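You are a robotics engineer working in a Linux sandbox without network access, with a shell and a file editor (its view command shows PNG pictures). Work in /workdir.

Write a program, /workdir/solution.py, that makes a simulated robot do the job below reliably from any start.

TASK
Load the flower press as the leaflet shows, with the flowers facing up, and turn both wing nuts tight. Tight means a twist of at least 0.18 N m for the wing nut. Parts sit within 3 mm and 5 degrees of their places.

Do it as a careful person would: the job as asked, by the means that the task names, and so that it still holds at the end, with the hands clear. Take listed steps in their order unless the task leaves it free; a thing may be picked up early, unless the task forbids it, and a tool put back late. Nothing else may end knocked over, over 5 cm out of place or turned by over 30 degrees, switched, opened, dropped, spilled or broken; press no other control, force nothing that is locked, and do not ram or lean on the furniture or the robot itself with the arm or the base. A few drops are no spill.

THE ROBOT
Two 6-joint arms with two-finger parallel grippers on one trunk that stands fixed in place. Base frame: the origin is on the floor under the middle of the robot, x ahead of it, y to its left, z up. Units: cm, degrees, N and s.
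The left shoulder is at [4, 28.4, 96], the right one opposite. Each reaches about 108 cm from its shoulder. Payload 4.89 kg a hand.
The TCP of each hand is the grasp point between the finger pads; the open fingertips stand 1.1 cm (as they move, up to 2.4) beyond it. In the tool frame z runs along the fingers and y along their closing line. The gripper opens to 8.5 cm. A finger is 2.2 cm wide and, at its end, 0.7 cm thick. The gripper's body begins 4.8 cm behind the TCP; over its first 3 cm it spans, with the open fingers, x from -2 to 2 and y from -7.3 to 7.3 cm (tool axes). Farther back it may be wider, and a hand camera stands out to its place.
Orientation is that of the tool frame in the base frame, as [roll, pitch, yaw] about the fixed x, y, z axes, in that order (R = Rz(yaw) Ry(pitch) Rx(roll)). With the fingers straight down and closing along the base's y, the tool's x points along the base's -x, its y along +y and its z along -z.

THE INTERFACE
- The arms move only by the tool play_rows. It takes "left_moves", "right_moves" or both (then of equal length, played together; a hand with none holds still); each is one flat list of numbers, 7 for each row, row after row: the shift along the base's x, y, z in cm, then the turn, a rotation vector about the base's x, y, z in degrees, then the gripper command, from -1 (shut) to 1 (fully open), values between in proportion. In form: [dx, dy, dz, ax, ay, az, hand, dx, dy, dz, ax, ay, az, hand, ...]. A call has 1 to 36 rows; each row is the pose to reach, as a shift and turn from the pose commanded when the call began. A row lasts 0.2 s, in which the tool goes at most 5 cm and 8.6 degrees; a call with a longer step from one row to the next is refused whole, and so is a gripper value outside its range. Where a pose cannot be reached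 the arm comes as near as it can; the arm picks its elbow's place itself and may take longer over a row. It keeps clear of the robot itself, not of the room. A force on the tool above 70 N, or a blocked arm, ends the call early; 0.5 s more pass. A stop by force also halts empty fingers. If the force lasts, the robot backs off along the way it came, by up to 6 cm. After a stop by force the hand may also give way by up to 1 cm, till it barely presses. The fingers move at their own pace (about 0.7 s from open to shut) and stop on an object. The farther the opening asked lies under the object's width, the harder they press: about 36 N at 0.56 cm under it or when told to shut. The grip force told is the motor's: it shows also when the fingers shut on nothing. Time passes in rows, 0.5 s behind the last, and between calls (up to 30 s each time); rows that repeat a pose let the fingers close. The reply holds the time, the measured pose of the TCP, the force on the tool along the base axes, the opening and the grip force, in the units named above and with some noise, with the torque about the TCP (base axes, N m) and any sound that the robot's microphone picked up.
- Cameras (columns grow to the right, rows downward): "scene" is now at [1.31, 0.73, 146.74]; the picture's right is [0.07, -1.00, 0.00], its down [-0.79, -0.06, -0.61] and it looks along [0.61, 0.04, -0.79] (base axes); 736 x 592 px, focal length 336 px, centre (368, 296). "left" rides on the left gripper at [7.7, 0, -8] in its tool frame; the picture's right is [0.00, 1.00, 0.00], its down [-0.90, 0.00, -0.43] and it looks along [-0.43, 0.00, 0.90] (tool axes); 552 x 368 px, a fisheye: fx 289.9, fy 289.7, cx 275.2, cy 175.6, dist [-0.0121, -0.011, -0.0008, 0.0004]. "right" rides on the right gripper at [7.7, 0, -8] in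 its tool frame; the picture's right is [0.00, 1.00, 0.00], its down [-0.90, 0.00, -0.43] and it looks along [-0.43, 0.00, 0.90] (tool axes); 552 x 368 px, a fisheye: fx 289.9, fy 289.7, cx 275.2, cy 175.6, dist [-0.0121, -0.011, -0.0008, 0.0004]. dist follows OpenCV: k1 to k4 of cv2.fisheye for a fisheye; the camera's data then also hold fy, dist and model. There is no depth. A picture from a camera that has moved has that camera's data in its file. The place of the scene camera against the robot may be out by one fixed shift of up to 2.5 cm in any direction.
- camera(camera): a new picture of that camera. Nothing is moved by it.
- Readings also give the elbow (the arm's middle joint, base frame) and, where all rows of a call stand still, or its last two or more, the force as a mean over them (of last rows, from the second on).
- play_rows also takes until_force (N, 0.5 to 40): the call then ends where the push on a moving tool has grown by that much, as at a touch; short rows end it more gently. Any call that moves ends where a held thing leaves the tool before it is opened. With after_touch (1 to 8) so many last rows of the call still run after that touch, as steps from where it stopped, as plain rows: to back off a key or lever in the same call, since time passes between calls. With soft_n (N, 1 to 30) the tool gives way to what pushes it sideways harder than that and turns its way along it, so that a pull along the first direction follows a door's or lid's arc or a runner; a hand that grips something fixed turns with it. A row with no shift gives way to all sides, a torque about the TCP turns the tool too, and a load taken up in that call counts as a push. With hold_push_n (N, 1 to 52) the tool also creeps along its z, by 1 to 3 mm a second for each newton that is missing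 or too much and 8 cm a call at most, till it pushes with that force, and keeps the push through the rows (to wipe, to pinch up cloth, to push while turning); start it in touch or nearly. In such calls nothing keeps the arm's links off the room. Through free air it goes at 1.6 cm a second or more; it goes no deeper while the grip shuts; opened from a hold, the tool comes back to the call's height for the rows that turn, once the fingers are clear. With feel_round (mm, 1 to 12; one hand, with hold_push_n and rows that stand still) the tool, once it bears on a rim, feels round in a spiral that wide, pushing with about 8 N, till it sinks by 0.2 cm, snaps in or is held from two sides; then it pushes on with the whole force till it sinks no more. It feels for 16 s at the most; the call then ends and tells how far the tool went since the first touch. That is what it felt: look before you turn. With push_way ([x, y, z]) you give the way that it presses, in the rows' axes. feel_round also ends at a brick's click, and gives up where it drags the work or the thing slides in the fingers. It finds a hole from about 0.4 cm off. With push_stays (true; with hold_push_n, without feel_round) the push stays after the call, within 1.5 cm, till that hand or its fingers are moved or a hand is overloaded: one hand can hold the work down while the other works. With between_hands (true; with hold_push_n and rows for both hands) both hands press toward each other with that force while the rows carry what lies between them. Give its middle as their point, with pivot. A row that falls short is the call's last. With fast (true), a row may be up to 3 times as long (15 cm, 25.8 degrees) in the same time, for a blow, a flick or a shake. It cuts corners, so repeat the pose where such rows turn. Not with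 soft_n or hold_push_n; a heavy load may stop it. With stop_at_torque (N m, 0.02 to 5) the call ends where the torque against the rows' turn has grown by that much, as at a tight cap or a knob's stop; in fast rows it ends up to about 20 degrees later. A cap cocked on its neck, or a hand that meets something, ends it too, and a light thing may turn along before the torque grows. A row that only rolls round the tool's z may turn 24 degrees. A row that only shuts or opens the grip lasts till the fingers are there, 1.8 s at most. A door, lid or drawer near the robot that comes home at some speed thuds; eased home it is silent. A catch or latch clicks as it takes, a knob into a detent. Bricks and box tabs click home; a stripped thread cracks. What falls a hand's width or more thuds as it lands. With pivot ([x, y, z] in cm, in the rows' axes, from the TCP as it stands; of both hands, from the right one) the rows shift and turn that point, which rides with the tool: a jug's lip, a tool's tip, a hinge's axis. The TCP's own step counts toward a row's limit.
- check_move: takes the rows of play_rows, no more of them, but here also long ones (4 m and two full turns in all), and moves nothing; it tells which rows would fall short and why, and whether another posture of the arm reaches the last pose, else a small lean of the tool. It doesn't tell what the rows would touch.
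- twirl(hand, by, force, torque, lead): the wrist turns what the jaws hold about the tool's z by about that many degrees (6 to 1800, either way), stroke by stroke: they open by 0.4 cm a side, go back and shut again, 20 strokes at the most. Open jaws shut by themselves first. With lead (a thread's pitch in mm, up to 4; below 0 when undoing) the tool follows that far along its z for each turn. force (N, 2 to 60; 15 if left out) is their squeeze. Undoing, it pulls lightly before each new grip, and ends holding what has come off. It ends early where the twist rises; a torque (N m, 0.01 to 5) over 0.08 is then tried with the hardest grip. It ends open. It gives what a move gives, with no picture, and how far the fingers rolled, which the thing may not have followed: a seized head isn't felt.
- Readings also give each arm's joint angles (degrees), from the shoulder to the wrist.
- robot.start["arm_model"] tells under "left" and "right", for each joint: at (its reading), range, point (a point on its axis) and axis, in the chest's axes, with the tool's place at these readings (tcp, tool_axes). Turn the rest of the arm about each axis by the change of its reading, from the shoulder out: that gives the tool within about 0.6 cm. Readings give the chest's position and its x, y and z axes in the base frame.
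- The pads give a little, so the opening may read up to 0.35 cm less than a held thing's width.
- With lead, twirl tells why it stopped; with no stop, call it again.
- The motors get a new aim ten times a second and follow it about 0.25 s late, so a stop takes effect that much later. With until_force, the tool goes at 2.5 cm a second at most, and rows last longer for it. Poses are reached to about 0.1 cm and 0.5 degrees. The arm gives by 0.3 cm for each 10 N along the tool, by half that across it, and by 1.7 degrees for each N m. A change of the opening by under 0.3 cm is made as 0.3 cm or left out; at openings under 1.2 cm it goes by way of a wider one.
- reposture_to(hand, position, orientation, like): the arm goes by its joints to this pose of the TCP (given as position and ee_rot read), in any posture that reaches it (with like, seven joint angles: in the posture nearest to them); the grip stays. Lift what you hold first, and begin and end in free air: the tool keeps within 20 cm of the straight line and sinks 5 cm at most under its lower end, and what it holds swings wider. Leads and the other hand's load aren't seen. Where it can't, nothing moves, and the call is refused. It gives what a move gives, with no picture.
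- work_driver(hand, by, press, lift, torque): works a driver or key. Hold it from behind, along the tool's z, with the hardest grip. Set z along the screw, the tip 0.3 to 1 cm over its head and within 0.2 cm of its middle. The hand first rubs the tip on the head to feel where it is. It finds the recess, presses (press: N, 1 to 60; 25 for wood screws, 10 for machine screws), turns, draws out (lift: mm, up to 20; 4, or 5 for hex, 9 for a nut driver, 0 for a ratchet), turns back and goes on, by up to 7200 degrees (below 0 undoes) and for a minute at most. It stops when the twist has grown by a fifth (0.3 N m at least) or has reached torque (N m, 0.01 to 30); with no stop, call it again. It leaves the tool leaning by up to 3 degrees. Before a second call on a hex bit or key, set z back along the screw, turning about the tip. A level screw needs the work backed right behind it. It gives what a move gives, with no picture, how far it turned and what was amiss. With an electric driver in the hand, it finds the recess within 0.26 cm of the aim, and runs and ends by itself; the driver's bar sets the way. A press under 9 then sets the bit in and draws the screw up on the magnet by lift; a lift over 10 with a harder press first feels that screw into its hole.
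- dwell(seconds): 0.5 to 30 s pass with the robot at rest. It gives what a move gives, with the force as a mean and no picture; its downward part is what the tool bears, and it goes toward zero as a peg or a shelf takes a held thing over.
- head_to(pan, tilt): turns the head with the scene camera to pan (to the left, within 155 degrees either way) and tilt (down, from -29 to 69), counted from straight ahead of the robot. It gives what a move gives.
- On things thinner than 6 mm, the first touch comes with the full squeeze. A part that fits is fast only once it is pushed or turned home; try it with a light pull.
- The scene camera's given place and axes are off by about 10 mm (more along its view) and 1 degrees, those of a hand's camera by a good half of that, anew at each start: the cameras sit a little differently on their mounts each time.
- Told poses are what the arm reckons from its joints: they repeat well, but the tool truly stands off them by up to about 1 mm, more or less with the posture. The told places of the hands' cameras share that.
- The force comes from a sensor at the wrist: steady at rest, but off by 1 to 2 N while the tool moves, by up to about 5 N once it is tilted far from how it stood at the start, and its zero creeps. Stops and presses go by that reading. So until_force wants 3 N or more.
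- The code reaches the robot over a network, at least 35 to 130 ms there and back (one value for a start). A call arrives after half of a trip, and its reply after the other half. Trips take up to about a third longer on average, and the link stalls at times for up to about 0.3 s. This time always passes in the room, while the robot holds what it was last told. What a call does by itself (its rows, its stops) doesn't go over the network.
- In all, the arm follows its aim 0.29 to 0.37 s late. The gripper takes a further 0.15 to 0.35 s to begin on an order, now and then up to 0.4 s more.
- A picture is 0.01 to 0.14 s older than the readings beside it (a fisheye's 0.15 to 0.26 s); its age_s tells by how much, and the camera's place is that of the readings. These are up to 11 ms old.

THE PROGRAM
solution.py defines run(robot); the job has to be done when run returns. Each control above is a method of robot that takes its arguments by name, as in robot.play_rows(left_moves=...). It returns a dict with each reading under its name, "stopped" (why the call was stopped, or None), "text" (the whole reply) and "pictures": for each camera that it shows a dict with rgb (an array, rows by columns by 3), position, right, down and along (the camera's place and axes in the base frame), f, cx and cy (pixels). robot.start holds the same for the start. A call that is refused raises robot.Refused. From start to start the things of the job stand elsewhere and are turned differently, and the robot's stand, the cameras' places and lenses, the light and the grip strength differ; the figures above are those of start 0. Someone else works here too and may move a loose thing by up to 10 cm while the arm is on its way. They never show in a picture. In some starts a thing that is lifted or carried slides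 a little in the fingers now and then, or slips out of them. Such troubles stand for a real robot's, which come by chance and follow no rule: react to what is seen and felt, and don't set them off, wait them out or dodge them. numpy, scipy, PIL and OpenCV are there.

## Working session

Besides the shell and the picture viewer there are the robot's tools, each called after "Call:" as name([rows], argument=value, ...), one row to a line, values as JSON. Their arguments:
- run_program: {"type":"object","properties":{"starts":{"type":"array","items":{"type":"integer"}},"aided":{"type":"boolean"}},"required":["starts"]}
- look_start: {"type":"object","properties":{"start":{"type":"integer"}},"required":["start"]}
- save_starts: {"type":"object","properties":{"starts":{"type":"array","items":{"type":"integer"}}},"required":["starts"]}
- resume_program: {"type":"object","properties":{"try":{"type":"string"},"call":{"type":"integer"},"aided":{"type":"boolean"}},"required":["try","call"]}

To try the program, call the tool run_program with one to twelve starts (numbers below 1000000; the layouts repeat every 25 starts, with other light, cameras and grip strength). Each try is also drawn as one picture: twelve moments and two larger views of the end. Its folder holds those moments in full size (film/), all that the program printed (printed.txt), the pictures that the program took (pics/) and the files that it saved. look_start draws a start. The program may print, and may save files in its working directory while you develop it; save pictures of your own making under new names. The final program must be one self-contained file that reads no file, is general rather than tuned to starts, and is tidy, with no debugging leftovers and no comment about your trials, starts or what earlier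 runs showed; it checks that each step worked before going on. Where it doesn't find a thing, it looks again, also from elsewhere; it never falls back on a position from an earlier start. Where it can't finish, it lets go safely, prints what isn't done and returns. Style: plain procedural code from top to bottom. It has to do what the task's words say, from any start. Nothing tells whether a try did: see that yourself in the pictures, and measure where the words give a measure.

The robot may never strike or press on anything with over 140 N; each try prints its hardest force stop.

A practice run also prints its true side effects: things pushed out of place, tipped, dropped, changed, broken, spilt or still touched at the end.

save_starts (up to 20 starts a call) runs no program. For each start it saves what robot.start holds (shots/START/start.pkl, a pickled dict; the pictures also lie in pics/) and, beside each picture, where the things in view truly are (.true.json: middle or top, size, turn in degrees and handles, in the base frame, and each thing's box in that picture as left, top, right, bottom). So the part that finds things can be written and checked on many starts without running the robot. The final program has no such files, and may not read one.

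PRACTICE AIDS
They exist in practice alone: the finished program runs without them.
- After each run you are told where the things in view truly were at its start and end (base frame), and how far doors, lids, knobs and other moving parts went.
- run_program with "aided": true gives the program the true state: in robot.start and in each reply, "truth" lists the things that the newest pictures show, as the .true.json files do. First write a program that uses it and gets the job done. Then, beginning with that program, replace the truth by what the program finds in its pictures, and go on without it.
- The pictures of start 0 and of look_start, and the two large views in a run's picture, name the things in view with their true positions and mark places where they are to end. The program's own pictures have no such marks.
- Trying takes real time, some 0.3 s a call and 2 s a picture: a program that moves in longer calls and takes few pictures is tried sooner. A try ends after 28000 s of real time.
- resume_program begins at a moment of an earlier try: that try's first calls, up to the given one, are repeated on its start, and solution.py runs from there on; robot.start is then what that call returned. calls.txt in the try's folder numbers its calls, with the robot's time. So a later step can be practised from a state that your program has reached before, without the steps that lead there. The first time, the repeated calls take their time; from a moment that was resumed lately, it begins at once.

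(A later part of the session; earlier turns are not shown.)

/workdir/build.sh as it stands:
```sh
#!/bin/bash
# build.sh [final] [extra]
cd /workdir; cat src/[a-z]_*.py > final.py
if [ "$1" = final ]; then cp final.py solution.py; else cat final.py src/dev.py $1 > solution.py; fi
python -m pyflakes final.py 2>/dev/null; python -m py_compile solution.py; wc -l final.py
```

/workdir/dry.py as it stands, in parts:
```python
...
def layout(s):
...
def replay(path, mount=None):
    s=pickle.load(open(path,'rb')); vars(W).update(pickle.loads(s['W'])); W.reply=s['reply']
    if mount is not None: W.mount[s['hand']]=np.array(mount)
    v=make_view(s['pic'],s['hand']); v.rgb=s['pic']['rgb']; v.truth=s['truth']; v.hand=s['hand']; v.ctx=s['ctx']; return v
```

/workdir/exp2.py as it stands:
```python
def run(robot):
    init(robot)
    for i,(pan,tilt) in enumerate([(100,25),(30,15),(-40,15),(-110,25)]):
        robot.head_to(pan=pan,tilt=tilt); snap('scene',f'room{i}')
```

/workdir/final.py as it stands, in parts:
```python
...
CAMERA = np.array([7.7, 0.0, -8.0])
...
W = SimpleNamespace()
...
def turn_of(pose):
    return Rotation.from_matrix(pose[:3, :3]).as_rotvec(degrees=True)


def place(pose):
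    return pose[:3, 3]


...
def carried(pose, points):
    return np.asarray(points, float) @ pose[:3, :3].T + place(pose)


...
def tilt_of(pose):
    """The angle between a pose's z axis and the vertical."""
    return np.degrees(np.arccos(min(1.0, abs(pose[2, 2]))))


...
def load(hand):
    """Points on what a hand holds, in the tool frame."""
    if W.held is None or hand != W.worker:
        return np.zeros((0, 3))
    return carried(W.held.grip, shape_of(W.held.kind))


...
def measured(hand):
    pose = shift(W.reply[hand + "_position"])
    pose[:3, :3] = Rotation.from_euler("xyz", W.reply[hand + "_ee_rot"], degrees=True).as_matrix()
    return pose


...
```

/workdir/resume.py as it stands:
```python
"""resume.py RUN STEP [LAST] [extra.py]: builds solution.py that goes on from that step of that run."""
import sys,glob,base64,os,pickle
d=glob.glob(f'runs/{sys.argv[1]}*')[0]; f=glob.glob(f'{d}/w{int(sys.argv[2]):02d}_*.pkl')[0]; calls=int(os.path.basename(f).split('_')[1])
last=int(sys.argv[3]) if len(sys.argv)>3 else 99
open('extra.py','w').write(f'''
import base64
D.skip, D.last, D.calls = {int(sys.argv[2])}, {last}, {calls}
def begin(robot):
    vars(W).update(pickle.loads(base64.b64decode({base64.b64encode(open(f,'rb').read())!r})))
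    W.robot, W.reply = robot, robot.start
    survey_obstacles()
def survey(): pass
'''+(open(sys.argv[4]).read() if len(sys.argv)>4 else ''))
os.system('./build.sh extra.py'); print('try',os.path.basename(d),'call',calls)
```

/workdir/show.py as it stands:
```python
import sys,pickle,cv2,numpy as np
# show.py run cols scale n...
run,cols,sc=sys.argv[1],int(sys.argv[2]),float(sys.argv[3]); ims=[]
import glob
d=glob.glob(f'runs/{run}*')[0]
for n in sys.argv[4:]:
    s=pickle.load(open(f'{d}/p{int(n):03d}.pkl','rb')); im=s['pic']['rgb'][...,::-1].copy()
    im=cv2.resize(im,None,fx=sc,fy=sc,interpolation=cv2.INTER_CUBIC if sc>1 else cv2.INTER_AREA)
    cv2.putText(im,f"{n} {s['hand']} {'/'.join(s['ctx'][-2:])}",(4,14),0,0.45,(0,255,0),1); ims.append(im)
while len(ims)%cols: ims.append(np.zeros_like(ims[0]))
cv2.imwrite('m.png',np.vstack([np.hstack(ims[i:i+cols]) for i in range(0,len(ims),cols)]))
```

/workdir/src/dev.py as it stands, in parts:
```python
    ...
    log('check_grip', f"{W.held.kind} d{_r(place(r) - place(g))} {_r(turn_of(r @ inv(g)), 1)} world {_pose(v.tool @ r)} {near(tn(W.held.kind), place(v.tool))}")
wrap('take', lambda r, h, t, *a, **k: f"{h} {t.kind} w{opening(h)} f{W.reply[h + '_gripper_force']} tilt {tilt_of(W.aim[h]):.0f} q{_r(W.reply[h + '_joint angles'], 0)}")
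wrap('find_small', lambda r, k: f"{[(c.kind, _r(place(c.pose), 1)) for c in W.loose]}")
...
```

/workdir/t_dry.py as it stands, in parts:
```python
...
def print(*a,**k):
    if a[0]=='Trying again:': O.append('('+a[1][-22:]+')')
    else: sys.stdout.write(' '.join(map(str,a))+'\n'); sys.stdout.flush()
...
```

View /workdir/runs/027_start18/film.png

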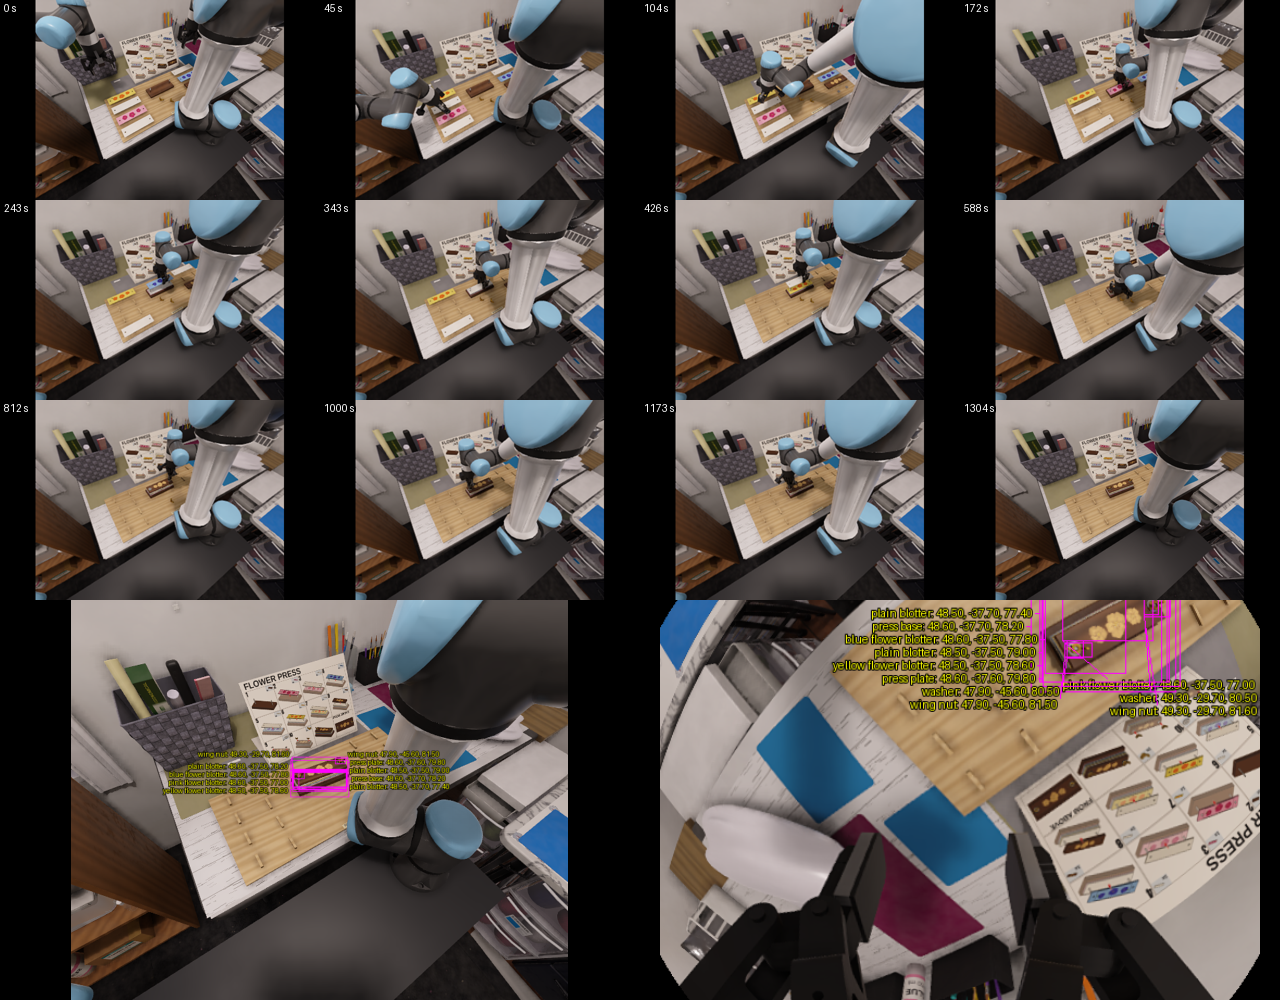

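```bash
cd /workdir; grep "fit_base" runs/027_start1/printed.txt | cut -c1-70 | head -48 | paste - -; grep -v fit_base runs/027_start1/printed.txt | sed -n '101,135p' | cut -c1-170; python show.py 027_start1 3 1.1 20 24 49 51 52 57
```

```text
[52 p20] fit_base [67.61, 16.79, 74.9] y59.05 t0.0 q0.97 T[67.7, 16.6,	[58 p21] fit_base [67.61, 16.78, 74.91] y59.07 t0.0 q0.94 T[67.7, 16.6
[64 p22] fit_base [67.62, 16.8, 74.89] y59.01 t0.0 q0.97 T[67.7, 16.6,	[70 p23] fit_base [67.62, 16.8, 74.91] y59.07 t0.0 q0.94 T[67.7, 16.6,
[81 p25] fit_base [67.63, 16.75, 74.93] y59.07 t0.0 q0.99 T[67.7, 16.6	[90 p27] fit_base [67.62, 16.77, 74.88] y59.06 t0.0 q0.96 T[67.7, 16.6
[99 p28] fit_base [67.59, 16.75, 74.88] y59.15 t0.0 q0.96 T[67.7, 16.6	[112 p30] fit_base [67.48, 16.62, 74.79] y59.05 t0.0 q0.88 T[67.7, 16.
[124 p32] fit_base [67.66, 16.6, 75.0] y59.25 t0.0 q1.00 T[67.7, 16.6,	[133 p34] fit_base [67.65, 16.56, 74.99] y59.23 t0.0 q0.97 T[67.7, 16.
[143 p36] fit_base [67.64, 16.81, 74.89] y59.11 t0.0 q0.98 T[67.7, 16.	[149 p37] fit_base [67.61, 16.75, 74.88] y59.08 t0.0 q0.91 T[67.7, 16.
[157 p39] fit_base [67.57, 16.71, 74.9] y59.18 t0.0 q0.93 T[67.6, 16.6	[168 p41] fit_base [67.58, 16.72, 74.92] y59.07 t0.0 q1.00 T[67.6, 16.
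[177 p43] fit_base [67.56, 16.79, 74.89] y59.11 t0.0 q1.00 T[67.6, 16.	[183 p44] fit_base [67.56, 16.72, 74.89] y59.05 t0.0 q0.86 T[67.6, 16.
[192 p46] fit_base [67.53, 16.72, 74.94] y59.08 t0.0 q0.97 T[67.6, 16.	[214 p49] fit_base [67.57, 16.73, 74.87] y59.06 t0.0 q0.95 T[67.6, 16.
[222 p51] fit_base [67.73, 16.7, 74.86] y57.97 t0.0 q0.74 T[67.6, 16.6	[250 p57] fit_base [67.55, 16.8, 74.9] y58.96 t0.0 q1.00 T[67.6, 16.6,
[257 p58] fit_base [67.54, 16.8, 74.91] y59.00 t0.0 q0.98 T[67.6, 16.6	[263 p59] fit_base [67.56, 16.75, 74.88] y59.00 t0.0 q0.90 T[67.6, 16.
[269 p60] fit_base [67.54, 16.75, 74.87] y58.99 t0.0 q0.80 T[67.6, 16.	[297 p66] fit_base [67.57, 16.81, 74.9] y59.01 t0.0 q1.00 T[67.6, 16.6
[303 p67] fit_base [67.74, 16.66, 74.85] y58.37 t0.0 q0.64 T[67.6, 16.	[332 p73] fit_base [67.55, 16.8, 74.87] y59.02 t0.0 q0.98 T[67.6, 16.6
[339 p74] fit_base [67.58, 16.8, 74.88] y58.98 t0.0 q1.00 T[67.6, 16.6	[345 p75] fit_base [67.58, 16.8, 74.88] y59.01 t0.0 q1.00 T[67.6, 16.6
[351 p76] fit_base [67.72, 16.69, 74.84] y57.93 t0.0 q0.84 T[67.6, 16.	[382 p82] fit_base [67.55, 16.79, 74.88] y59.02 t0.0 q1.00 T[67.6, 16.
[388 p83] fit_base [67.74, 16.72, 74.87] y57.97 t0.0 q0.71 T[67.6, 16.	[418 p89] fit_base [67.57, 16.8, 74.9] y59.00 t0.0 q0.98 T[67.6, 16.6,
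[424 p90] fit_base [67.56, 16.72, 74.86] y58.98 t0.0 q0.80 T[67.6, 16.	[455 p96] fit_base [67.55, 16.76, 74.9] y59.00 t0.0 q1.00 T[67.6, 16.6
[462 p97] fit_base [67.58, 16.79, 74.9] y58.96 t0.0 q0.98 T[67.6, 16.6	[468 p98] fit_base [67.72, 16.71, 74.87] y58.09 t0.0 q0.71 T[67.6, 16.
[497 p104] fit_base [67.57, 16.77, 74.91] y59.01 t0.0 q1.00 T[67.6, 16	[503 p105] fit_base [67.78, 16.66, 74.85] y58.82 t0.0 q0.68 T[67.6, 16
[533 p111] fit_base [67.59, 16.79, 74.89] y58.98 t0.0 q1.00 T[67.6, 16	[541 p112] fit_base [67.57, 16.78, 74.89] y58.96 t0.0 q1.00 T[67.6, 16
[547 p113] fit_base [67.57, 16.8, 74.89] y58.99 t0.0 q1.00 T[67.6, 16.	[554 p114] fit_base [67.59, 16.77, 74.91] y58.99 t0.0 q1.00 T[67.6, 16
[563 p116] fit_base [67.62, 16.74, 74.93] y58.91 t0.0 q1.00 T[67.6, 16	[573 p118] fit_base [67.65, 16.6, 74.99] y59.14 t0.0 q1.00 T[67.6, 16.
[582 p120] fit_base [67.66, 16.59, 74.95] y59.07 t0.0 q1.00 T[67.6, 16	[595 p124] fit_base [67.68, 16.6, 75.01] y59.20 t0.0 q1.00 T[67.6, 16.
[602 p125] fit_base [67.61, 16.58, 74.98] y59.27 t0.0 q0.95 T[67.6, 16	[638 p134] fit_base [67.66, 16.6, 75.0] y59.17 t0.0 q1.00 T[67.6, 16.6
[593 p123] take right washer w2.2 f20.9 tilt 0 q[10.0, 45.0, 0.0, 77.0, 122.0, 90.0, 10.0]
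[595 p124] check_grip washer d[-0.05, 0.04, 0.01] [-0.0, 2.8, 0.0] world [72.23, 13.9, 83.53] y-30.80 t2.9 T[72.2, 14.0, 83.6] y-76.0 t0
[602 p125] check_grip washer d[0.09, -0.1, -0.01] [-0.0, -1.2, 0.0] world [63.14, 19.34, 83.59] y149.60 t1.3 T[63.1, 19.4, 83.6] y105.0 t0
[610 p125] thread_washer done T[63.6, 9.8, 80.4] y104.0 t0
[614 p127] sight_washer right True [63.61, 9.75, 80.47] y0.00 t0.0 T[63.6, 9.8, 80.4] y104.0 t0
[614 p127] fit_washer -1 -> True at 1383.2
[624 p131] find_small [('nut', [74.4, 4.1, 74.7]), ('nut', [70.8, 6.0, 74.7]), ('washer', [81.5, -22.4, 75.5])]
[629 p133] sight_washer right True [81.67, -22.29, 75.84] y0.00 t0.0 T[81.7, -22.3, 75.9] y-45.0 t0
[636 p133] take right washer w2.2 f21.1 tilt 14 q[4.0, 59.0, 0.0, 47.0, 92.0, 89.0, 4.0]
[638 p134] check_grip washer d[0.06, 0.07, -0.04] [0.0, 5.9, 0.0] world [71.65, 14.23, 83.47] y-30.70 t8.4 T[71.6, 14.3, 83.5] y-77.0 t14
[645 p135] check_grip washer d[0.04, -0.07, -0.14] [-0.0, 8.8, -0.0] world [63.72, 19.02, 83.61] y149.10 t1.0 T[63.7, 19.1, 83.5] y103.0 t13
Trying again: the right arm has no way there
[648 p135] STOP stopped in row 3 (right hand): the held thing left the tool; the commanded pose is now the measured one
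[651 p135] recover recovered
[654 p136] find_small [('nut', [74.4, 4.1, 74.7]), ('nut', [70.8, 6.0, 74.7]), ('washer', [55.7, 3.7, 75.4])]
[659 p138] sight_washer left True [55.68, 3.85, 74.95] y0.00 t0.0 T[55.7, 3.7, 75.1] y127.0 t0
Trying again: the fingers did not get hold of the washer
[667 p138] recover recovered
[667 p138] find_small [('nut', [74.4, 4.1, 74.7]), ('nut', [70.8, 6.0, 74.7]), ('washer', [55.7, 3.9, 74.9])]
[671 p140] sight_washer left True [55.71, 3.85, 75.01] y0.00 t0.0 T[55.7, 3.7, 75.1] y127.0 t0
Trying again: the fingers did not get hold of the washer
[679 p140] recover recovered
[679 p140] find_small [('nut', [74.4, 4.1, 74.7]), ('nut', [70.8, 6.0, 74.7]), ('washer', [55.7, 3.9, 75.0])]
[683 p142] sight_washer left True [55.66, 3.71, 74.98] y0.00 t0.0 T[55.7, 3.6, 75.1] y134.0 t0
Trying again: the fingers did not get hold of the washer
[691 p142] recover recovered
[691 p142] find_small [('nut', [74.4, 4.1, 74.7]), ('nut', [70.8, 6.0, 74.7]), ('washer', [55.7, 3.7, 75.0])]
[695 p144] sight_washer left True [55.63, 3.69, 75.0] y0.00 t0.0 T[55.7, 3.6, 75.1] y134.0 t0
Trying again: the fingers did not get hold of the washer
[702 p144] recover recovered
[702 p144] find_small [('nut', [74.4, 4.1, 74.7]), ('nut', [70.8, 6.0, 74.7]), ('washer', [55.6, 3.7, 75.0])]
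[706 p146] sight_washer left True [55.64, 3.72, 75.05] y0.00 t0.0 T[55.7, 3.6, 75.1] y136.0 t0
Trying again: the fingers did not get hold of the washer
[713 p146] recover recovered
[713 p146] find_small [('nut', [74.4, 4.1, 74.7]), ('nut', [70.8, 6.0, 74.7]), ('washer', [55.6, 3.7, 75.0])]
```

View /workdir/m.png

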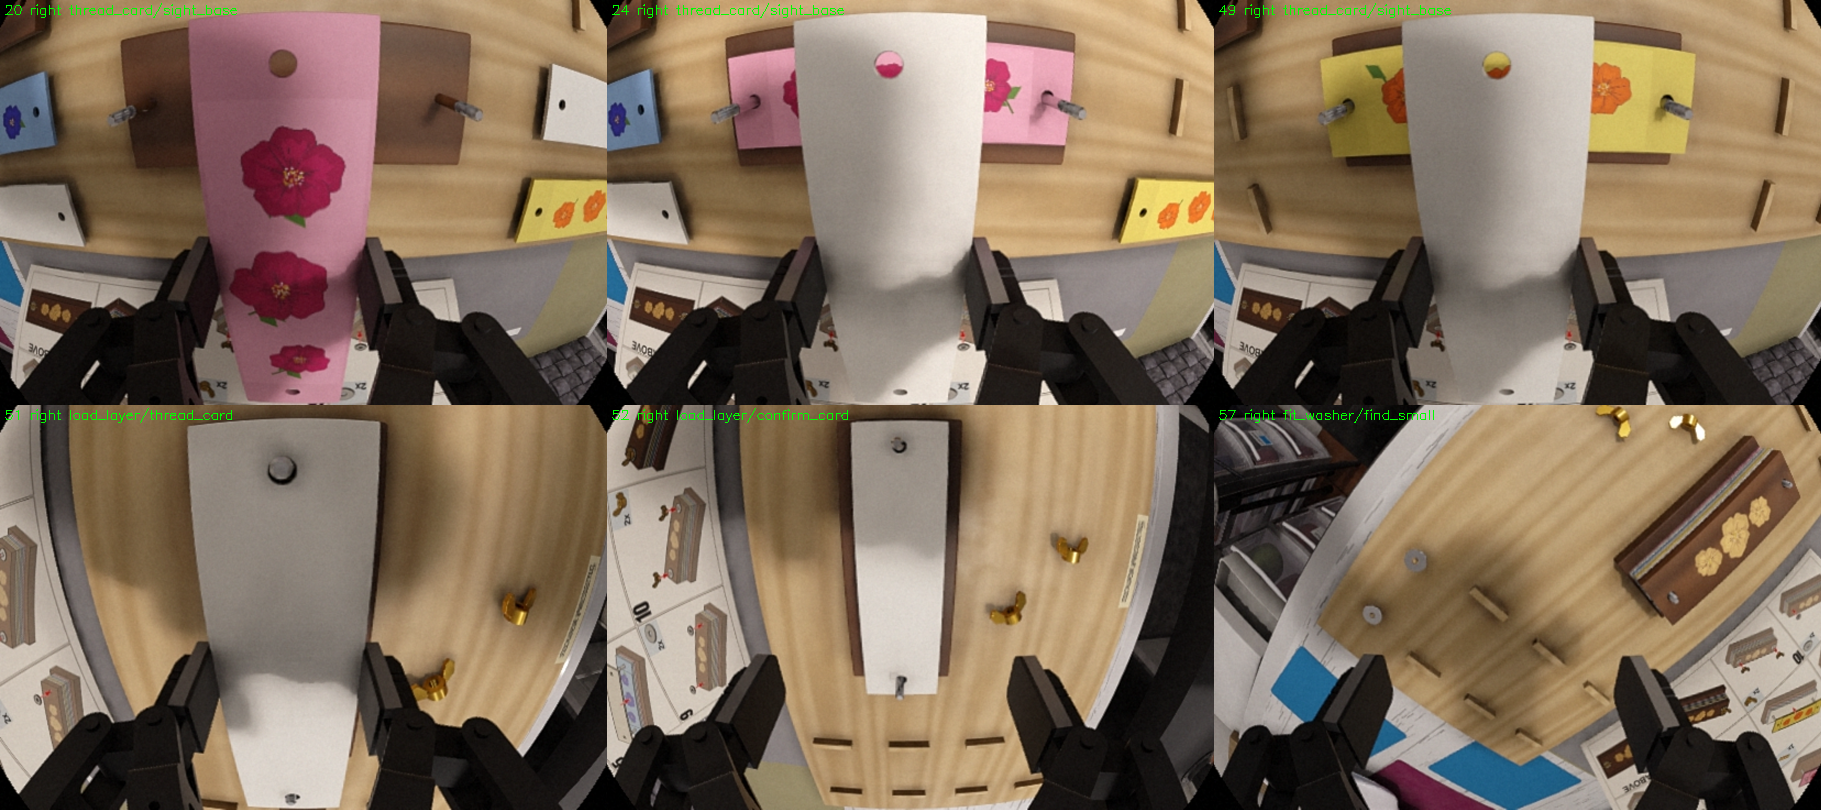

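```bash
cd /workdir; sed -i "s|d=glob.glob(f'runs/{run}\*')\[0\]|d=sorted(glob.glob(f'runs/{run}*'))[0]|" show.py; sed -i "s|d=glob.glob(f'runs/{sys.argv\[1\]}\*')\[0\]|d=sorted(glob.glob(f'runs/{sys.argv[1]}*'))[0]|" resume.py; python show.py 027_start1 3 1.1 20 24 49 51 52 57 134 135 138; sed -n 50,80p runs/027_start1/calls.txt | cut -c1-200
```

```text
50 160.9 s play_rows
51 164.0 s play_rows
52 164.2 s camera
53 168.2 s play_rows
54 169.6 s play_rows
55 172.8 s play_rows
56 174.8 s play_rows
57 178.7 s play_rows
58 178.8 s camera
59 182.9 s play_rows
60 184.2 s play_rows
61 187.3 s play_rows
62 189.2 s play_rows
63 193.2 s play_rows
64 193.3 s camera
65 197.4 s play_rows
66 198.8 s play_rows
67 201.8 s play_rows
68 203.8 s play_rows
69 207.8 s play_rows
70 207.9 s camera
71 211.9 s play_rows
72 213.3 s play_rows
73 214.7 s play_rows
74 216.0 s play_rows
75 220.4 s play_rows
76 220.5 s camera
77 223.8 s play_rows
78 225.7 s play_rows
79 227.3 s play_rows
80 229.5 s play_rows
```

View /workdir/m.png

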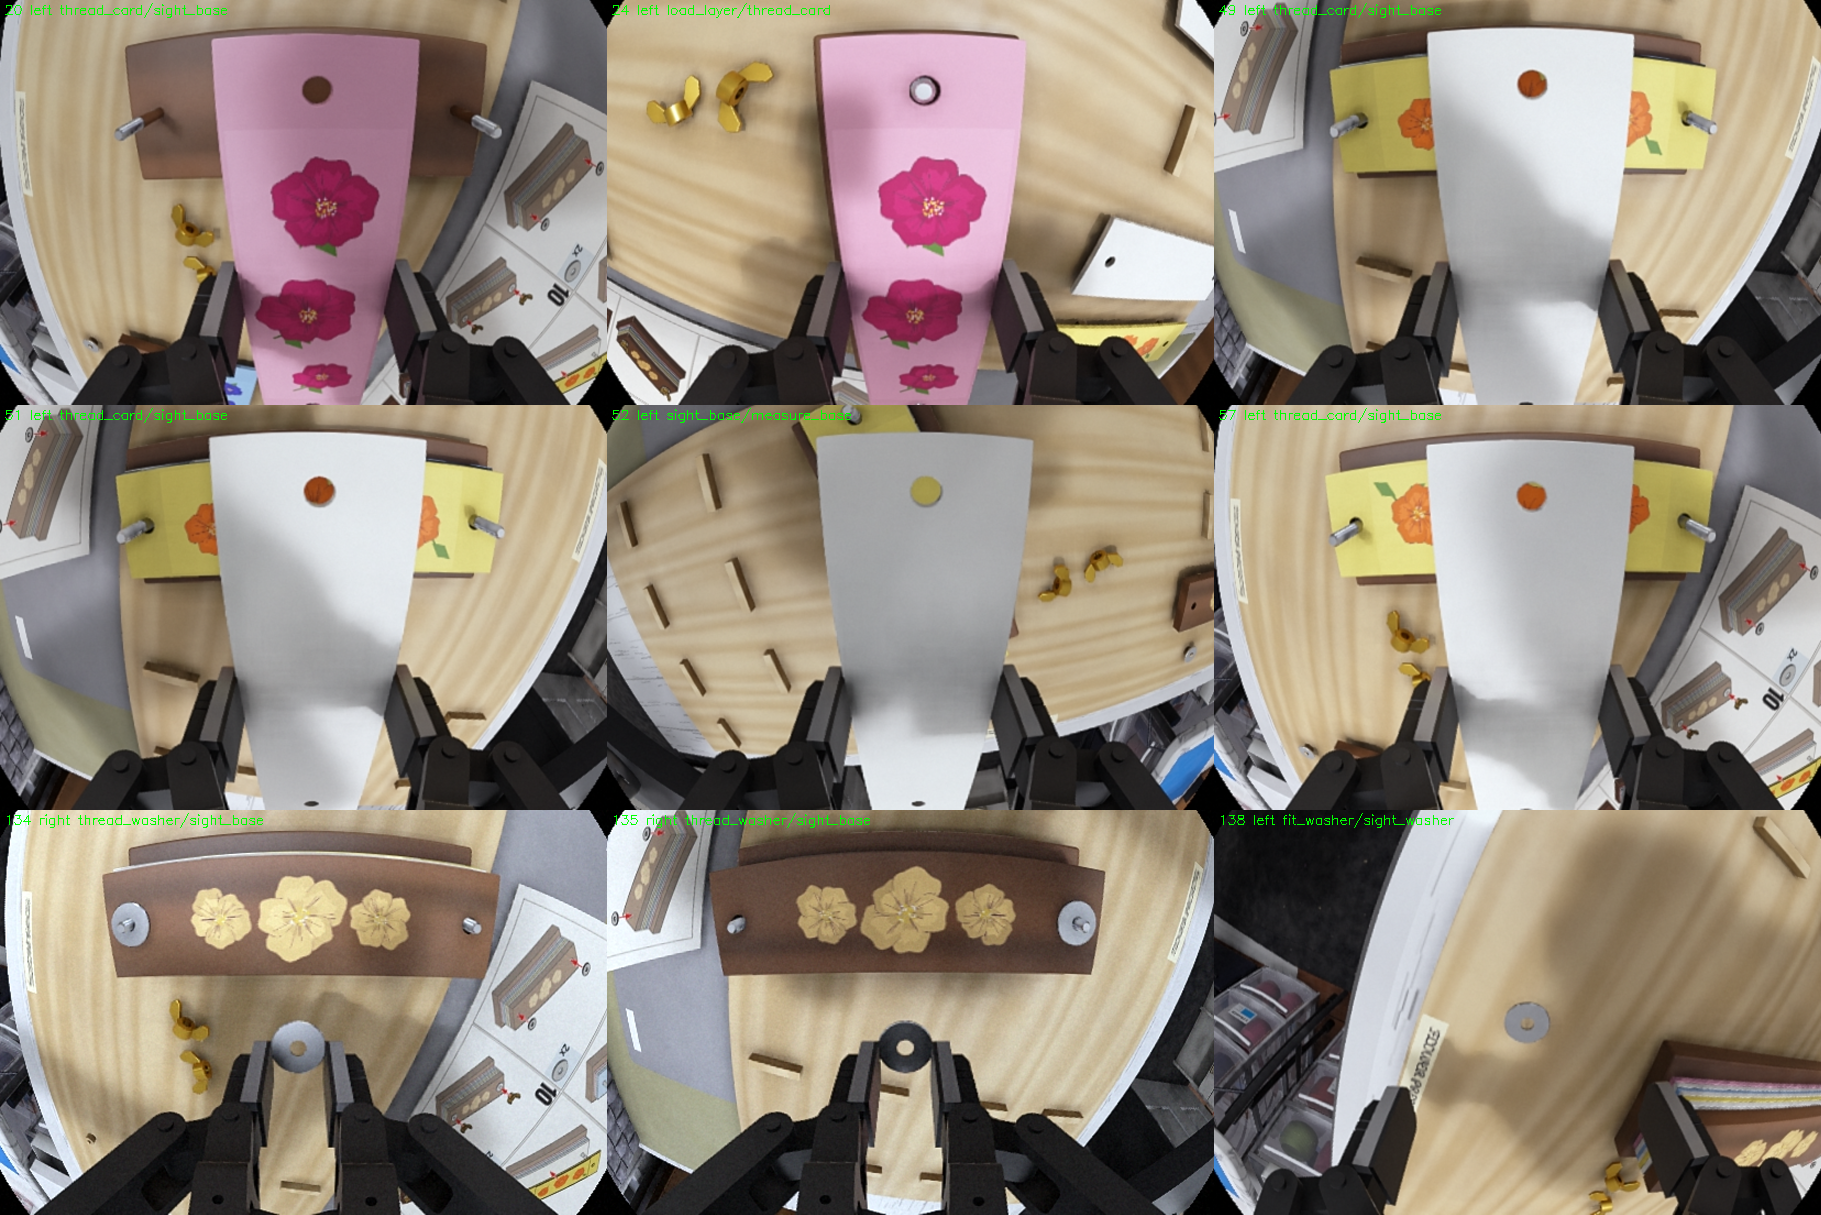

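```bash
cd /workdir; cat > t_a.py <<'EOF'
exec(open('dry.py').read())
layout(1)
for n in (19,20,21,24,27,29,32,33,36,37,38,43,44,45,118,119,124,125):
    v=replay(f'runs/027_start1/p{n:03d}.pkl'); r=inv(v.tool)@v.told
    print(n,v.hand,v.ctx[-1],place(r).round(3),turn_of(r).round(2),'aim',(place(v.tool)-place(W.aim[v.hand])).round(2),turn_of(v.tool@inv(W.aim[v.hand])).round(2),W.reply[v.hand+'_joint angles'][-1])
s=pickle.load(open('runs/027_start1/p036.pkl','rb')); print({k:v for k,v in s['pic'].items() if k!='rgb'})
EOF
python t_a.py; ls -l --time-style=full-iso runs/027_start18/p0[1-8]0.pkl | cut -c30-100
```

```text
19 left sight_card [ 7.764e+00  2.000e-03 -7.984e+00] [-19.93 -19.98  88.38] aim [-0.02 -0.03 -0.  ] [ 0.07 -0.21 -0.15] -38.7
20 left sight_base [ 7.776  0.047 -7.954] [-20.01 -19.96  88.41] aim [-0.03 -0.02 -0.  ] [ 0.03 -0.14 -0.14] -18.8
21 left sight_base [ 7.773  0.032 -7.983] [-20.06 -20.01  88.43] aim [0.01 0.06 0.02] [0.19 0.12 0.25] -18.6
24 left thread_card [ 7.639  0.093 -7.977] [-19.97 -19.99  88.44] aim [-0.03 -0.03 -0.01] [-0.08  0.19  0.24] 70.7
27 left sight_base [ 7.594 -0.05  -7.953] [-20.01 -20.05  88.44] aim [-0.04 -0.03 -0.  ] [ 0.15 -0.33 -0.06] 158.0
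29 left thread_card [ 7.692 -0.086 -7.984] [-19.91 -19.97  88.38] aim [ 0.   -0.05  0.05] [ 0.14 -0.19  0.07] -110.8
32 right sight_base [ 7.694  0.054 -8.01 ] [-19.99 -20.02  88.43] aim [-0.02  0.01  0.01] [ 0.    0.   -0.15] 62.5
33 right thread_card [ 7.619e+00 -8.000e-03 -8.003e+00] [-19.99 -20.    88.47] aim [-0.01  0.01 -0.01] [-0.01 -0.24 -0.21] -25.7
36 left sight_base [ 7.766  0.06  -7.963] [-19.98 -19.91  88.41] aim [ 0.03 -0.06 -0.02] [ 0.27  0.07 -0.03] -18.3
37 left sight_base [ 7.611 -0.024 -7.954] [-20.   -20.04  88.43] aim [ 0.03  0.03 -0.08] [-0.34 -0.38 -0.01] 157.8
38 left thread_card [ 7.674  0.075 -8.017] [-19.98 -20.03  88.44] aim [ 0.06 -0.01  0.11] [-0.53  0.09 -0.21] 70.3
43 left sight_base [ 7.779  0.05  -7.974] [-19.97 -19.93  88.39] aim [-0.08 -0.05  0.03] [-0.14 -0.03 -0.17] -18.9
44 left sight_base [ 7.606 -0.051 -7.987] [-19.98 -19.95  88.44] aim [ 0.03 -0.03 -0.04] [ 0.03 -0.14 -0.21] 157.8
45 left thread_card [ 7.687  0.083 -7.953] [-20.   -20.03  88.43] aim [ 0.03 -0.05  0.01] [-0.18  0.24  0.09] 70.9
118 right sight_base [ 7.681  0.085 -8.01 ] [-19.99 -19.93  88.41] aim [-0.02 -0.01 -0.03] [-0.09  0.05  0.19] 62.2
119 right thread_card [ 7.638  0.02  -8.03 ] [-20.   -20.04  88.43] aim [-0.04 -0.02 -0.  ] [-0.03 -0.09  0.02] -24.9
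124 right sight_base [ 7.676  0.087 -8.047] [-19.98 -20.    88.46] aim [-0.02  0.02 -0.06] [-0.03  0.14  0.13] 62.1
125 right sight_base [ 7.713 -0.077 -8.02 ] [-19.95 -20.01  88.39] aim [-0.04  0.   -0.  ] [0.24 0.21 0.4 ] -111.9
{'position': array([65.61, 17.77, 93.76]), 'right': array([0.5123, 0.8588, 0.0043]), 'down': array([ 0.7759, -0.465 ,  0.4263]), 'along': array([ 0.3681, -0.215 , -0.9045]), 'f': 289.9, 'cx': 275.2, 'cy': 175.6, 'fy': 289.7, 'dist': array([-0.0121, -0.011 , -0.0008,  0.0004]), 'model': 'fisheye', 'age_s': 0.192}
00 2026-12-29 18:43:29.221773177 +0000 runs/027_start18/p010.pkl
87 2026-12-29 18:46:06.820623620 +0000 runs/027_start18/p020.pkl
64 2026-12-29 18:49:32.700870487 +0000 runs/027_start18/p030.pkl
09 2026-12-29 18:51:12.641951070 +0000 runs/027_start18/p040.pkl
95 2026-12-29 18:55:56.076415448 +0000 runs/027_start18/p050.pkl
72 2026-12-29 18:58:59.474108545 +0000 runs/027_start18/p060.pkl
68 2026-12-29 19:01:58.974621633 +0000 runs/027_start18/p070.pkl
49 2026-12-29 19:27:20.900955479 +0000 runs/027_start18/p080.pkl
```

```bash
cd /workdir; cat > t_a.py <<'EOF'
exec(open('dry.py').read())
import glob
layout(1)
for run in ('027_start1','027_start18'):
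  E={'left':[],'right':[]}
  for f in sorted(glob.glob(f'runs/{run}/p*.pkl'))[::2]:
    s=pickle.load(open(f,'rb')); W.reply=s['reply']; h=s['hand']; t=measured(h)
    E[h].append([*(np.array(s['pic']['position'])-carried(t,CAMERA)),*place(t),tilt_of(t)])
  for h in E:
    e=np.array(E[h]); print(run,h,len(e),e[:,:3].mean(0).round(3),e[:,:3].std(0).round(3))
    if run=='027_start1': print(e[:10].round(2))
s=pickle.load(open('runs/017_start18/n00.pkl','rb')); print(type(s), s.keys() if hasattr(s,'keys') else len(s))
print(W.reply['text'][:900])
EOF
python t_a.py; grep -n "camera" exp.py exp2.py | head
```

```text
027_start1 left 65 [-0.055  0.073 -0.032] [0.018 0.017 0.014]
[[-7.0000e-02  9.0000e-02 -3.0000e-02  4.6700e+01  2.5760e+01  1.0701e+02
   1.0000e-01]
 [-7.0000e-02  7.0000e-02 -4.0000e-02  4.6380e+01  2.9220e+01  8.2720e+01
   2.2100e+01]
 [-6.0000e-02  5.0000e-02 -3.0000e-02  5.2870e+01  2.6220e+01  8.9560e+01
   2.3900e+01]
 [-5.0000e-02  6.0000e-02 -5.0000e-02  5.1560e+01  2.1900e+01  8.0880e+01
   1.9800e+01]
 [-5.0000e-02  4.0000e-02 -1.0000e-02  4.4800e+01  1.8950e+01  8.1550e+01
   2.3900e+01]
 [-4.0000e-02  5.0000e-02 -2.0000e-02  4.6880e+01  2.3770e+01  8.6990e+01
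   2.2000e-01]
 [-5.0000e-02  7.0000e-02 -2.0000e-02  7.2180e+01  1.4120e+01  8.5810e+01
   2.2000e-01]
 [-3.0000e-02  9.0000e-02 -1.0000e-02  7.2210e+01  1.4050e+01  8.5780e+01
   5.0000e-01]
 [-3.0000e-02  9.0000e-02 -6.0000e-02  6.7550e+01  1.6800e+01  8.7780e+01
   2.2000e-01]
 [-6.0000e-02  1.0000e-01 -5.0000e-02  6.3040e+01  1.9450e+01  8.5790e+01
   3.6000e-01]]
027_start1 right 16 [0.033 0.054 0.009] [0.015 0.014 0.017]
[[ 2.000e-02  9.000e-02 -1.000e-02  4.240e+01  2.038e+01  8.285e+01
   2.488e+01]
 [ 5.000e-02  6.000e-02 -1.000e-02  4.695e+01  2.365e+01  9.202e+01
   2.200e-01]
 [ 1.000e-02  4.000e-02 -1.000e-02  5.082e+01  2.681e+01  8.083e+01
   2.010e+01]
 [ 3.000e-02  3.000e-02 -2.000e-02  5.151e+01  2.086e+01  8.153e+01
   2.420e+01]
 [ 3.000e-02  6.000e-02 -0.000e+00  8.778e+01 -5.420e+00  8.880e+01
   1.220e+01]
 [ 5.000e-02  6.000e-02  1.000e-02  6.701e+01  1.546e+01  8.188e+01
   8.100e+00]
 [ 4.000e-02  6.000e-02  1.000e-02  8.440e+01 -1.387e+01  8.700e+01
   2.000e-01]
 [ 1.000e-02  6.000e-02  3.000e-02  6.718e+01  1.566e+01  8.227e+01
   3.200e-01]
 [ 2.000e-02  5.000e-02  4.000e-02  7.241e+01 -5.870e+00  9.498e+01
   5.000e-01]
 [ 3.000e-02  3.000e-02  1.000e-02  7.653e+01 -1.664e+01  8.158e+01
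   3.200e-01]]
027_start18 left 5 [-0.057 -0.062 -0.028] [0.013 0.008 0.018]
027_start18 right 39 [-0.045  0.017  0.009] [0.017 0.013 0.015]
<class 'dict'> dict_keys(['stopped', 'text', 'taken', 'truth', 'pictures', 'read'])
clock: 1278.8
left_position: [43.98, 63.98, 116.01]
left_ee_rot: [-180.0, 0.1, -140.0]
left_force: [0.1, -0.4, -0.6]
left_mean force: [0.17, -0.39, -0.71]
left_ft_torque: [0.07, 0.04, 0.02]
left_gripper_width: 8.52
left_gripper_force: 0.1
left_joint angles: [-47.9, -10.0, 0.0, 96.5, 86.6, 90.0, -7.9]
left_elbow: [1.6, 36.11, 137.94]
right_position: [54.15, -37.72, 85.65]
right_ee_rot: [179.9, 0.1, 178.1]
right_force: [1.7, -0.1, 0.8]
right_mean force: [1.3, -0.08, 0.6]
right_ft_torque: [0.05, 0.22, 0.0]
right_gripper_width: 4.85
right_gripper_force: 0.1
right_joint angles: [-11.1, 11.9, 0.0, 123.3, 135.2, 89.9, -9.2]
right_elbow: [14.69, -43.0, 137.62]
right joints allow a turn about the tool's z of: [180.0, -160.0]
chest position: [-0.01, 0.0, 96.02]
chest axes: [[1.0, 0.0, 0.0], [0.0, 1.0, 0.0], [0.0, 0.0, 1.0]]
head pan, tilt: [-31.5, 54.8]
```

```bash
cd /workdir; grep -v "fit_base\|turn_nut" runs/027_start18/printed.txt | sed -n '36,100p' | cut -c1-200; for n in 070 072 074 076 078 080 082 084 085 087; do echo -n "$n $(date -r runs/027_start18/p$n.pkl +%T) | "; done
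```

```text
[141 p43] load_layer plain -> True at 349.4
[144 p44] sight_card right yellow True [56.68, -11.42, 76.06] y-90.21 t0.0 T[56.7, -11.5, 76.3] y-90.0 t0
[150 p44] take right yellow w5.41 f28.2 tilt 0 q[19.0, 29.0, 0.0, 106.0, 136.0, 90.0, 109.0]
[152 p45] check_grip yellow d[0.02, 0.04, -0.01] [0.0, 0.2, 0.0] world [55.33, -37.89, 84.12] y-0.24 t0.5 T[55.3, -37.9, 84.3] y0.0 t1
[157 p46] check_grip yellow d[-0.08, 0.02, -0.05] [-0.0, -0.0, -0.0] world [48.96, -37.82, 80.31] y89.87 t0.1 T[48.9, -37.8, 80.5] y90.0 t0
[162 p47] load_layer yellow -> True at 391.0
[165 p48] sight_card right plain True [31.49, -11.4, 75.97] y-90.17 t0.0 T[31.5, -11.5, 76.2] y-90.0 t0
[172 p48] take right plain w5.41 f28.7 tilt 0 q[32.0, 10.0, 0.0, 138.0, 148.0, 90.0, 122.0]
[174 p49] check_grip plain d[0.03, 0.02, 0.01] [-0.0, 0.4, 0.1] world [55.29, -37.88, 84.12] y-0.50 t0.3 T[55.2, -37.9, 84.3] y0.0 t0
[180 p50] check_grip plain d[-0.0, -0.03, 0.01] [-0.0, -0.0, 0.0] world [55.29, -37.86, 84.16] y-0.04 t0.4 T[55.3, -37.8, 84.4] y0.0 t0
[185 p51] check_grip plain d[-0.07, 0.07, -0.09] [-0.0, -0.1, -0.0] world [48.95, -37.8, 80.4] y89.99 t0.4 T[48.9, -37.8, 80.5] y90.0 t0
[190 p52] load_layer plain -> True at 449.1
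[192 p53] sight_card right plate True [39.9, -64.54, 75.93] y-90.21 t0.0 T[39.9, -64.5, 76.6] y-90.0 t0
[199 p53] take right plate w5.41 f28.7 tilt 0 q[-54.0, 10.0, 0.0, 137.0, 147.0, 90.0, -143.0]
[201 p54] check_grip plate d[0.06, 0.02, -0.03] [-0.0, -0.2, -0.0] world [55.14, -37.84, 83.8] y179.42 t0.2 T[55.1, -37.9, 84.4] y180.0 t0
[205 p55] check_grip plate d[-0.05, -0.04, -0.17] [-0.0, 0.5, 0.2] world [48.93, -37.91, 80.42] y89.64 t0.5 T[48.9, -37.9, 80.9] y90.0 t0
[210 p56] load_layer plate -> True at 488.0
[212 p57] find_small [('washer', [31.9, -68.6, 75.6]), ('washer', [31.9, -60.6, 75.5]), ('nut', [35.7, -38.8, 74.7]), ('nut', [40.3, -33.2, 74.7])]
[216 p59] sight_washer right True [32.0, -60.56, 75.81] y0.00 t0.0 T[32.0, -60.5, 75.9] y-90.0 t0
[223 p59] take right washer w2.04 f28.3 tilt 14 q[-53.0, 5.0, 0.0, 139.0, 132.0, 98.0, -32.0]
[225 p60] check_grip washer d[-0.07, -0.03, -0.0] [0.0, 3.5, 0.0] world [53.7, -37.88, 83.39] y-0.72 t10.4 T[53.6, -37.8, 83.4] y-71.0 t15
[230 p60] thread_washer done T[48.9, -45.9, 80.5] y-69.0 t0
[234 p62] sight_washer right True [48.94, -45.9, 80.43] y0.00 t0.0 T[48.9, -45.9, 80.5] y-69.0 t0
[234 p62] fit_washer -1 -> True at 534.3
[234 p62] find_small [('washer', [31.9, -68.6, 75.6]), ('nut', [35.7, -38.8, 74.7]), ('nut', [40.3, -33.2, 74.7])]
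[238 p64] sight_washer right True [31.98, -68.58, 75.79] y0.00 t0.0 T[32.0, -68.5, 75.9] y-90.0 t0
[243 p64] take right washer w2.04 f29.0 tilt 0 q[-67.0, 5.0, 0.0, 142.0, 147.0, 90.0, -6.0]
[245 p65] check_grip washer d[-0.02, 0.01, 0.01] [-0.0, 3.2, 0.0] world [54.23, -37.84, 83.53] y-0.51 t3.7 T[54.2, -37.8, 83.6] y-21.0 t0
[252 p65] thread_washer done T[48.9, -29.9, 80.5] y-23.0 t0
[256 p67] sight_washer right True [48.94, -29.84, 80.44] y0.00 t0.0 T[48.9, -29.9, 80.5] y-23.0 t0
[256 p67] fit_washer 1 -> True at 578.4
[256 p67] find_small [('nut', [35.7, -38.8, 74.7]), ('nut', [40.3, -33.2, 74.7])]
[263 p70] nut_pose [39.83, -32.89, 75.73] y28.08 t88.7 mid[40.28, -33.72, 75.71] roll 18 q0.96 T[40.3, -33.7, 75.7] y28.0 t90
[263 p70] plan_standing 6.4 right goal [38.03, -29.07, 75.27] y0.00 t22.0
[269 p70] take right nut w0.95 f16.2 tilt 18 q[-22.0, 3.0, 0.0, 146.0, 144.0, 73.0, -170.0]
[277 p70] start_nut -1 -> False at 624.0
[277 p70] find_small [('nut', [35.7, -38.8, 74.7]), ('nut', [38.0, -29.1, 75.0])]
[285 p73] nut_pose [37.97, -29.11, 75.03] y1.98 t0.0 mid[37.97, -29.11, 75.97] roll 0 q0.95 T[37.9, -29.2, 75.9] y2.0 t0
[285 p73] plan_threading (np.float64(2.480983724550491), 'right', -22.5)
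[291 p73] take right nut w1.39 f22.8 tilt 0 q[-1.0, 2.0, 0.0, 147.0, 149.0, 90.0, 20.0]
[293 p74] nut_in_hand q0.88
[293 p74] check_grip nut d[0.04, -0.0, 0.0] [0.0, 0.0, 0.0] world [54.26, -37.88, 83.08] y22.10 t0.4 T[54.3, -37.9, 84.0] y22.0 t0
[297 p74] upward_force 1.2 z84.52 nut [48.92, -45.87, 81.81] y87.70 t0.2
[303 p74] upward_force -2.7 z84.11 nut [48.96, -45.78, 81.4] y-97.00 t0.3
[306 p74] start_nut -1 -> True at 688.9
[381 p74] run_down -1 -> True at 864.7
[381 p74] find_small [('nut', [35.7, -38.8, 74.7])]
[388 p77] nut_pose [35.68, -38.12, 75.65] y-2.24 t87.5 mid[35.63, -39.06, 75.69] roll 19 q0.95 T[35.6, -39.1, 75.7] y-2.0 t90
[388 p77] plan_standing inf None
[388 p77] plan_shifting 3.2 right
[394 p77] take right nut w1.0 f16.3 tilt 0 q[-22.0, -4.0, 0.0, 151.0, 147.0, 90.0, 46.0]
[401 p77] start_nut 1 -> False at 909.8
[401 p77] find_small [('nut', [41.0, -23.1, 75.7])]
[408 p80] nut_pose [40.99, -22.99, 75.79] y114.83 t88.8 mid[41.84, -22.59, 75.77] roll 18 q0.94 T[41.8, -22.6, 75.7] y115.0 t90
[408 p80] plan_standing 2.2 right goal [38.02, -38.07, 75.27] y-150.00 t22.0
[413 p80] take right nut w0.95 f17.0 tilt 21 q[10.0, 18.0, 0.0, 120.0, 117.0, 87.0, 135.0]
[418 p80] start_nut 1 -> False at 956.1
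[418 p80] find_small [('nut', [38.0, -38.1, 75.0])]
[425 p83] nut_pose [37.97, -38.09, 75.01] y30.89 t0.0 mid[37.97, -38.09, 75.95] roll 0 q0.96 T[37.9, -38.1, 75.9] y-149.0 t0
[425 p83] plan_threading (np.float64(3.1578181061944974), 'right', -22.5)
[431 p83] take right nut w1.39 f20.7 tilt 0 q[-18.0, -1.0, 0.0, 150.0, 149.0, 90.0, -26.0]
[433 p84] nut_in_hand q0.87
[433 p84] check_grip nut d[-0.04, 0.0, 0.0] [-0.0, -0.0, 0.0] world [54.3, -37.88, 83.06] y22.30 t0.2 T[54.3, -37.9, 84.0] y-158.0 t0
[437 p84] upward_force 1.4 z84.40 nut [49.03, -29.75, 81.73] y107.50 t0.1
[443 p84] upward_force -2.1 z83.98 nut [49.06, -29.75, 81.31] y-77.40 t0.2
070 19:01:58 | 072 19:03:41 | 074 19:04:17 | 076 19:25:55 | 078 19:27:05 | 080 19:27:20 | 082 19:28:31 | 084 19:29:07 | 085 19:47:22 | 087 19:51:38 | 
```

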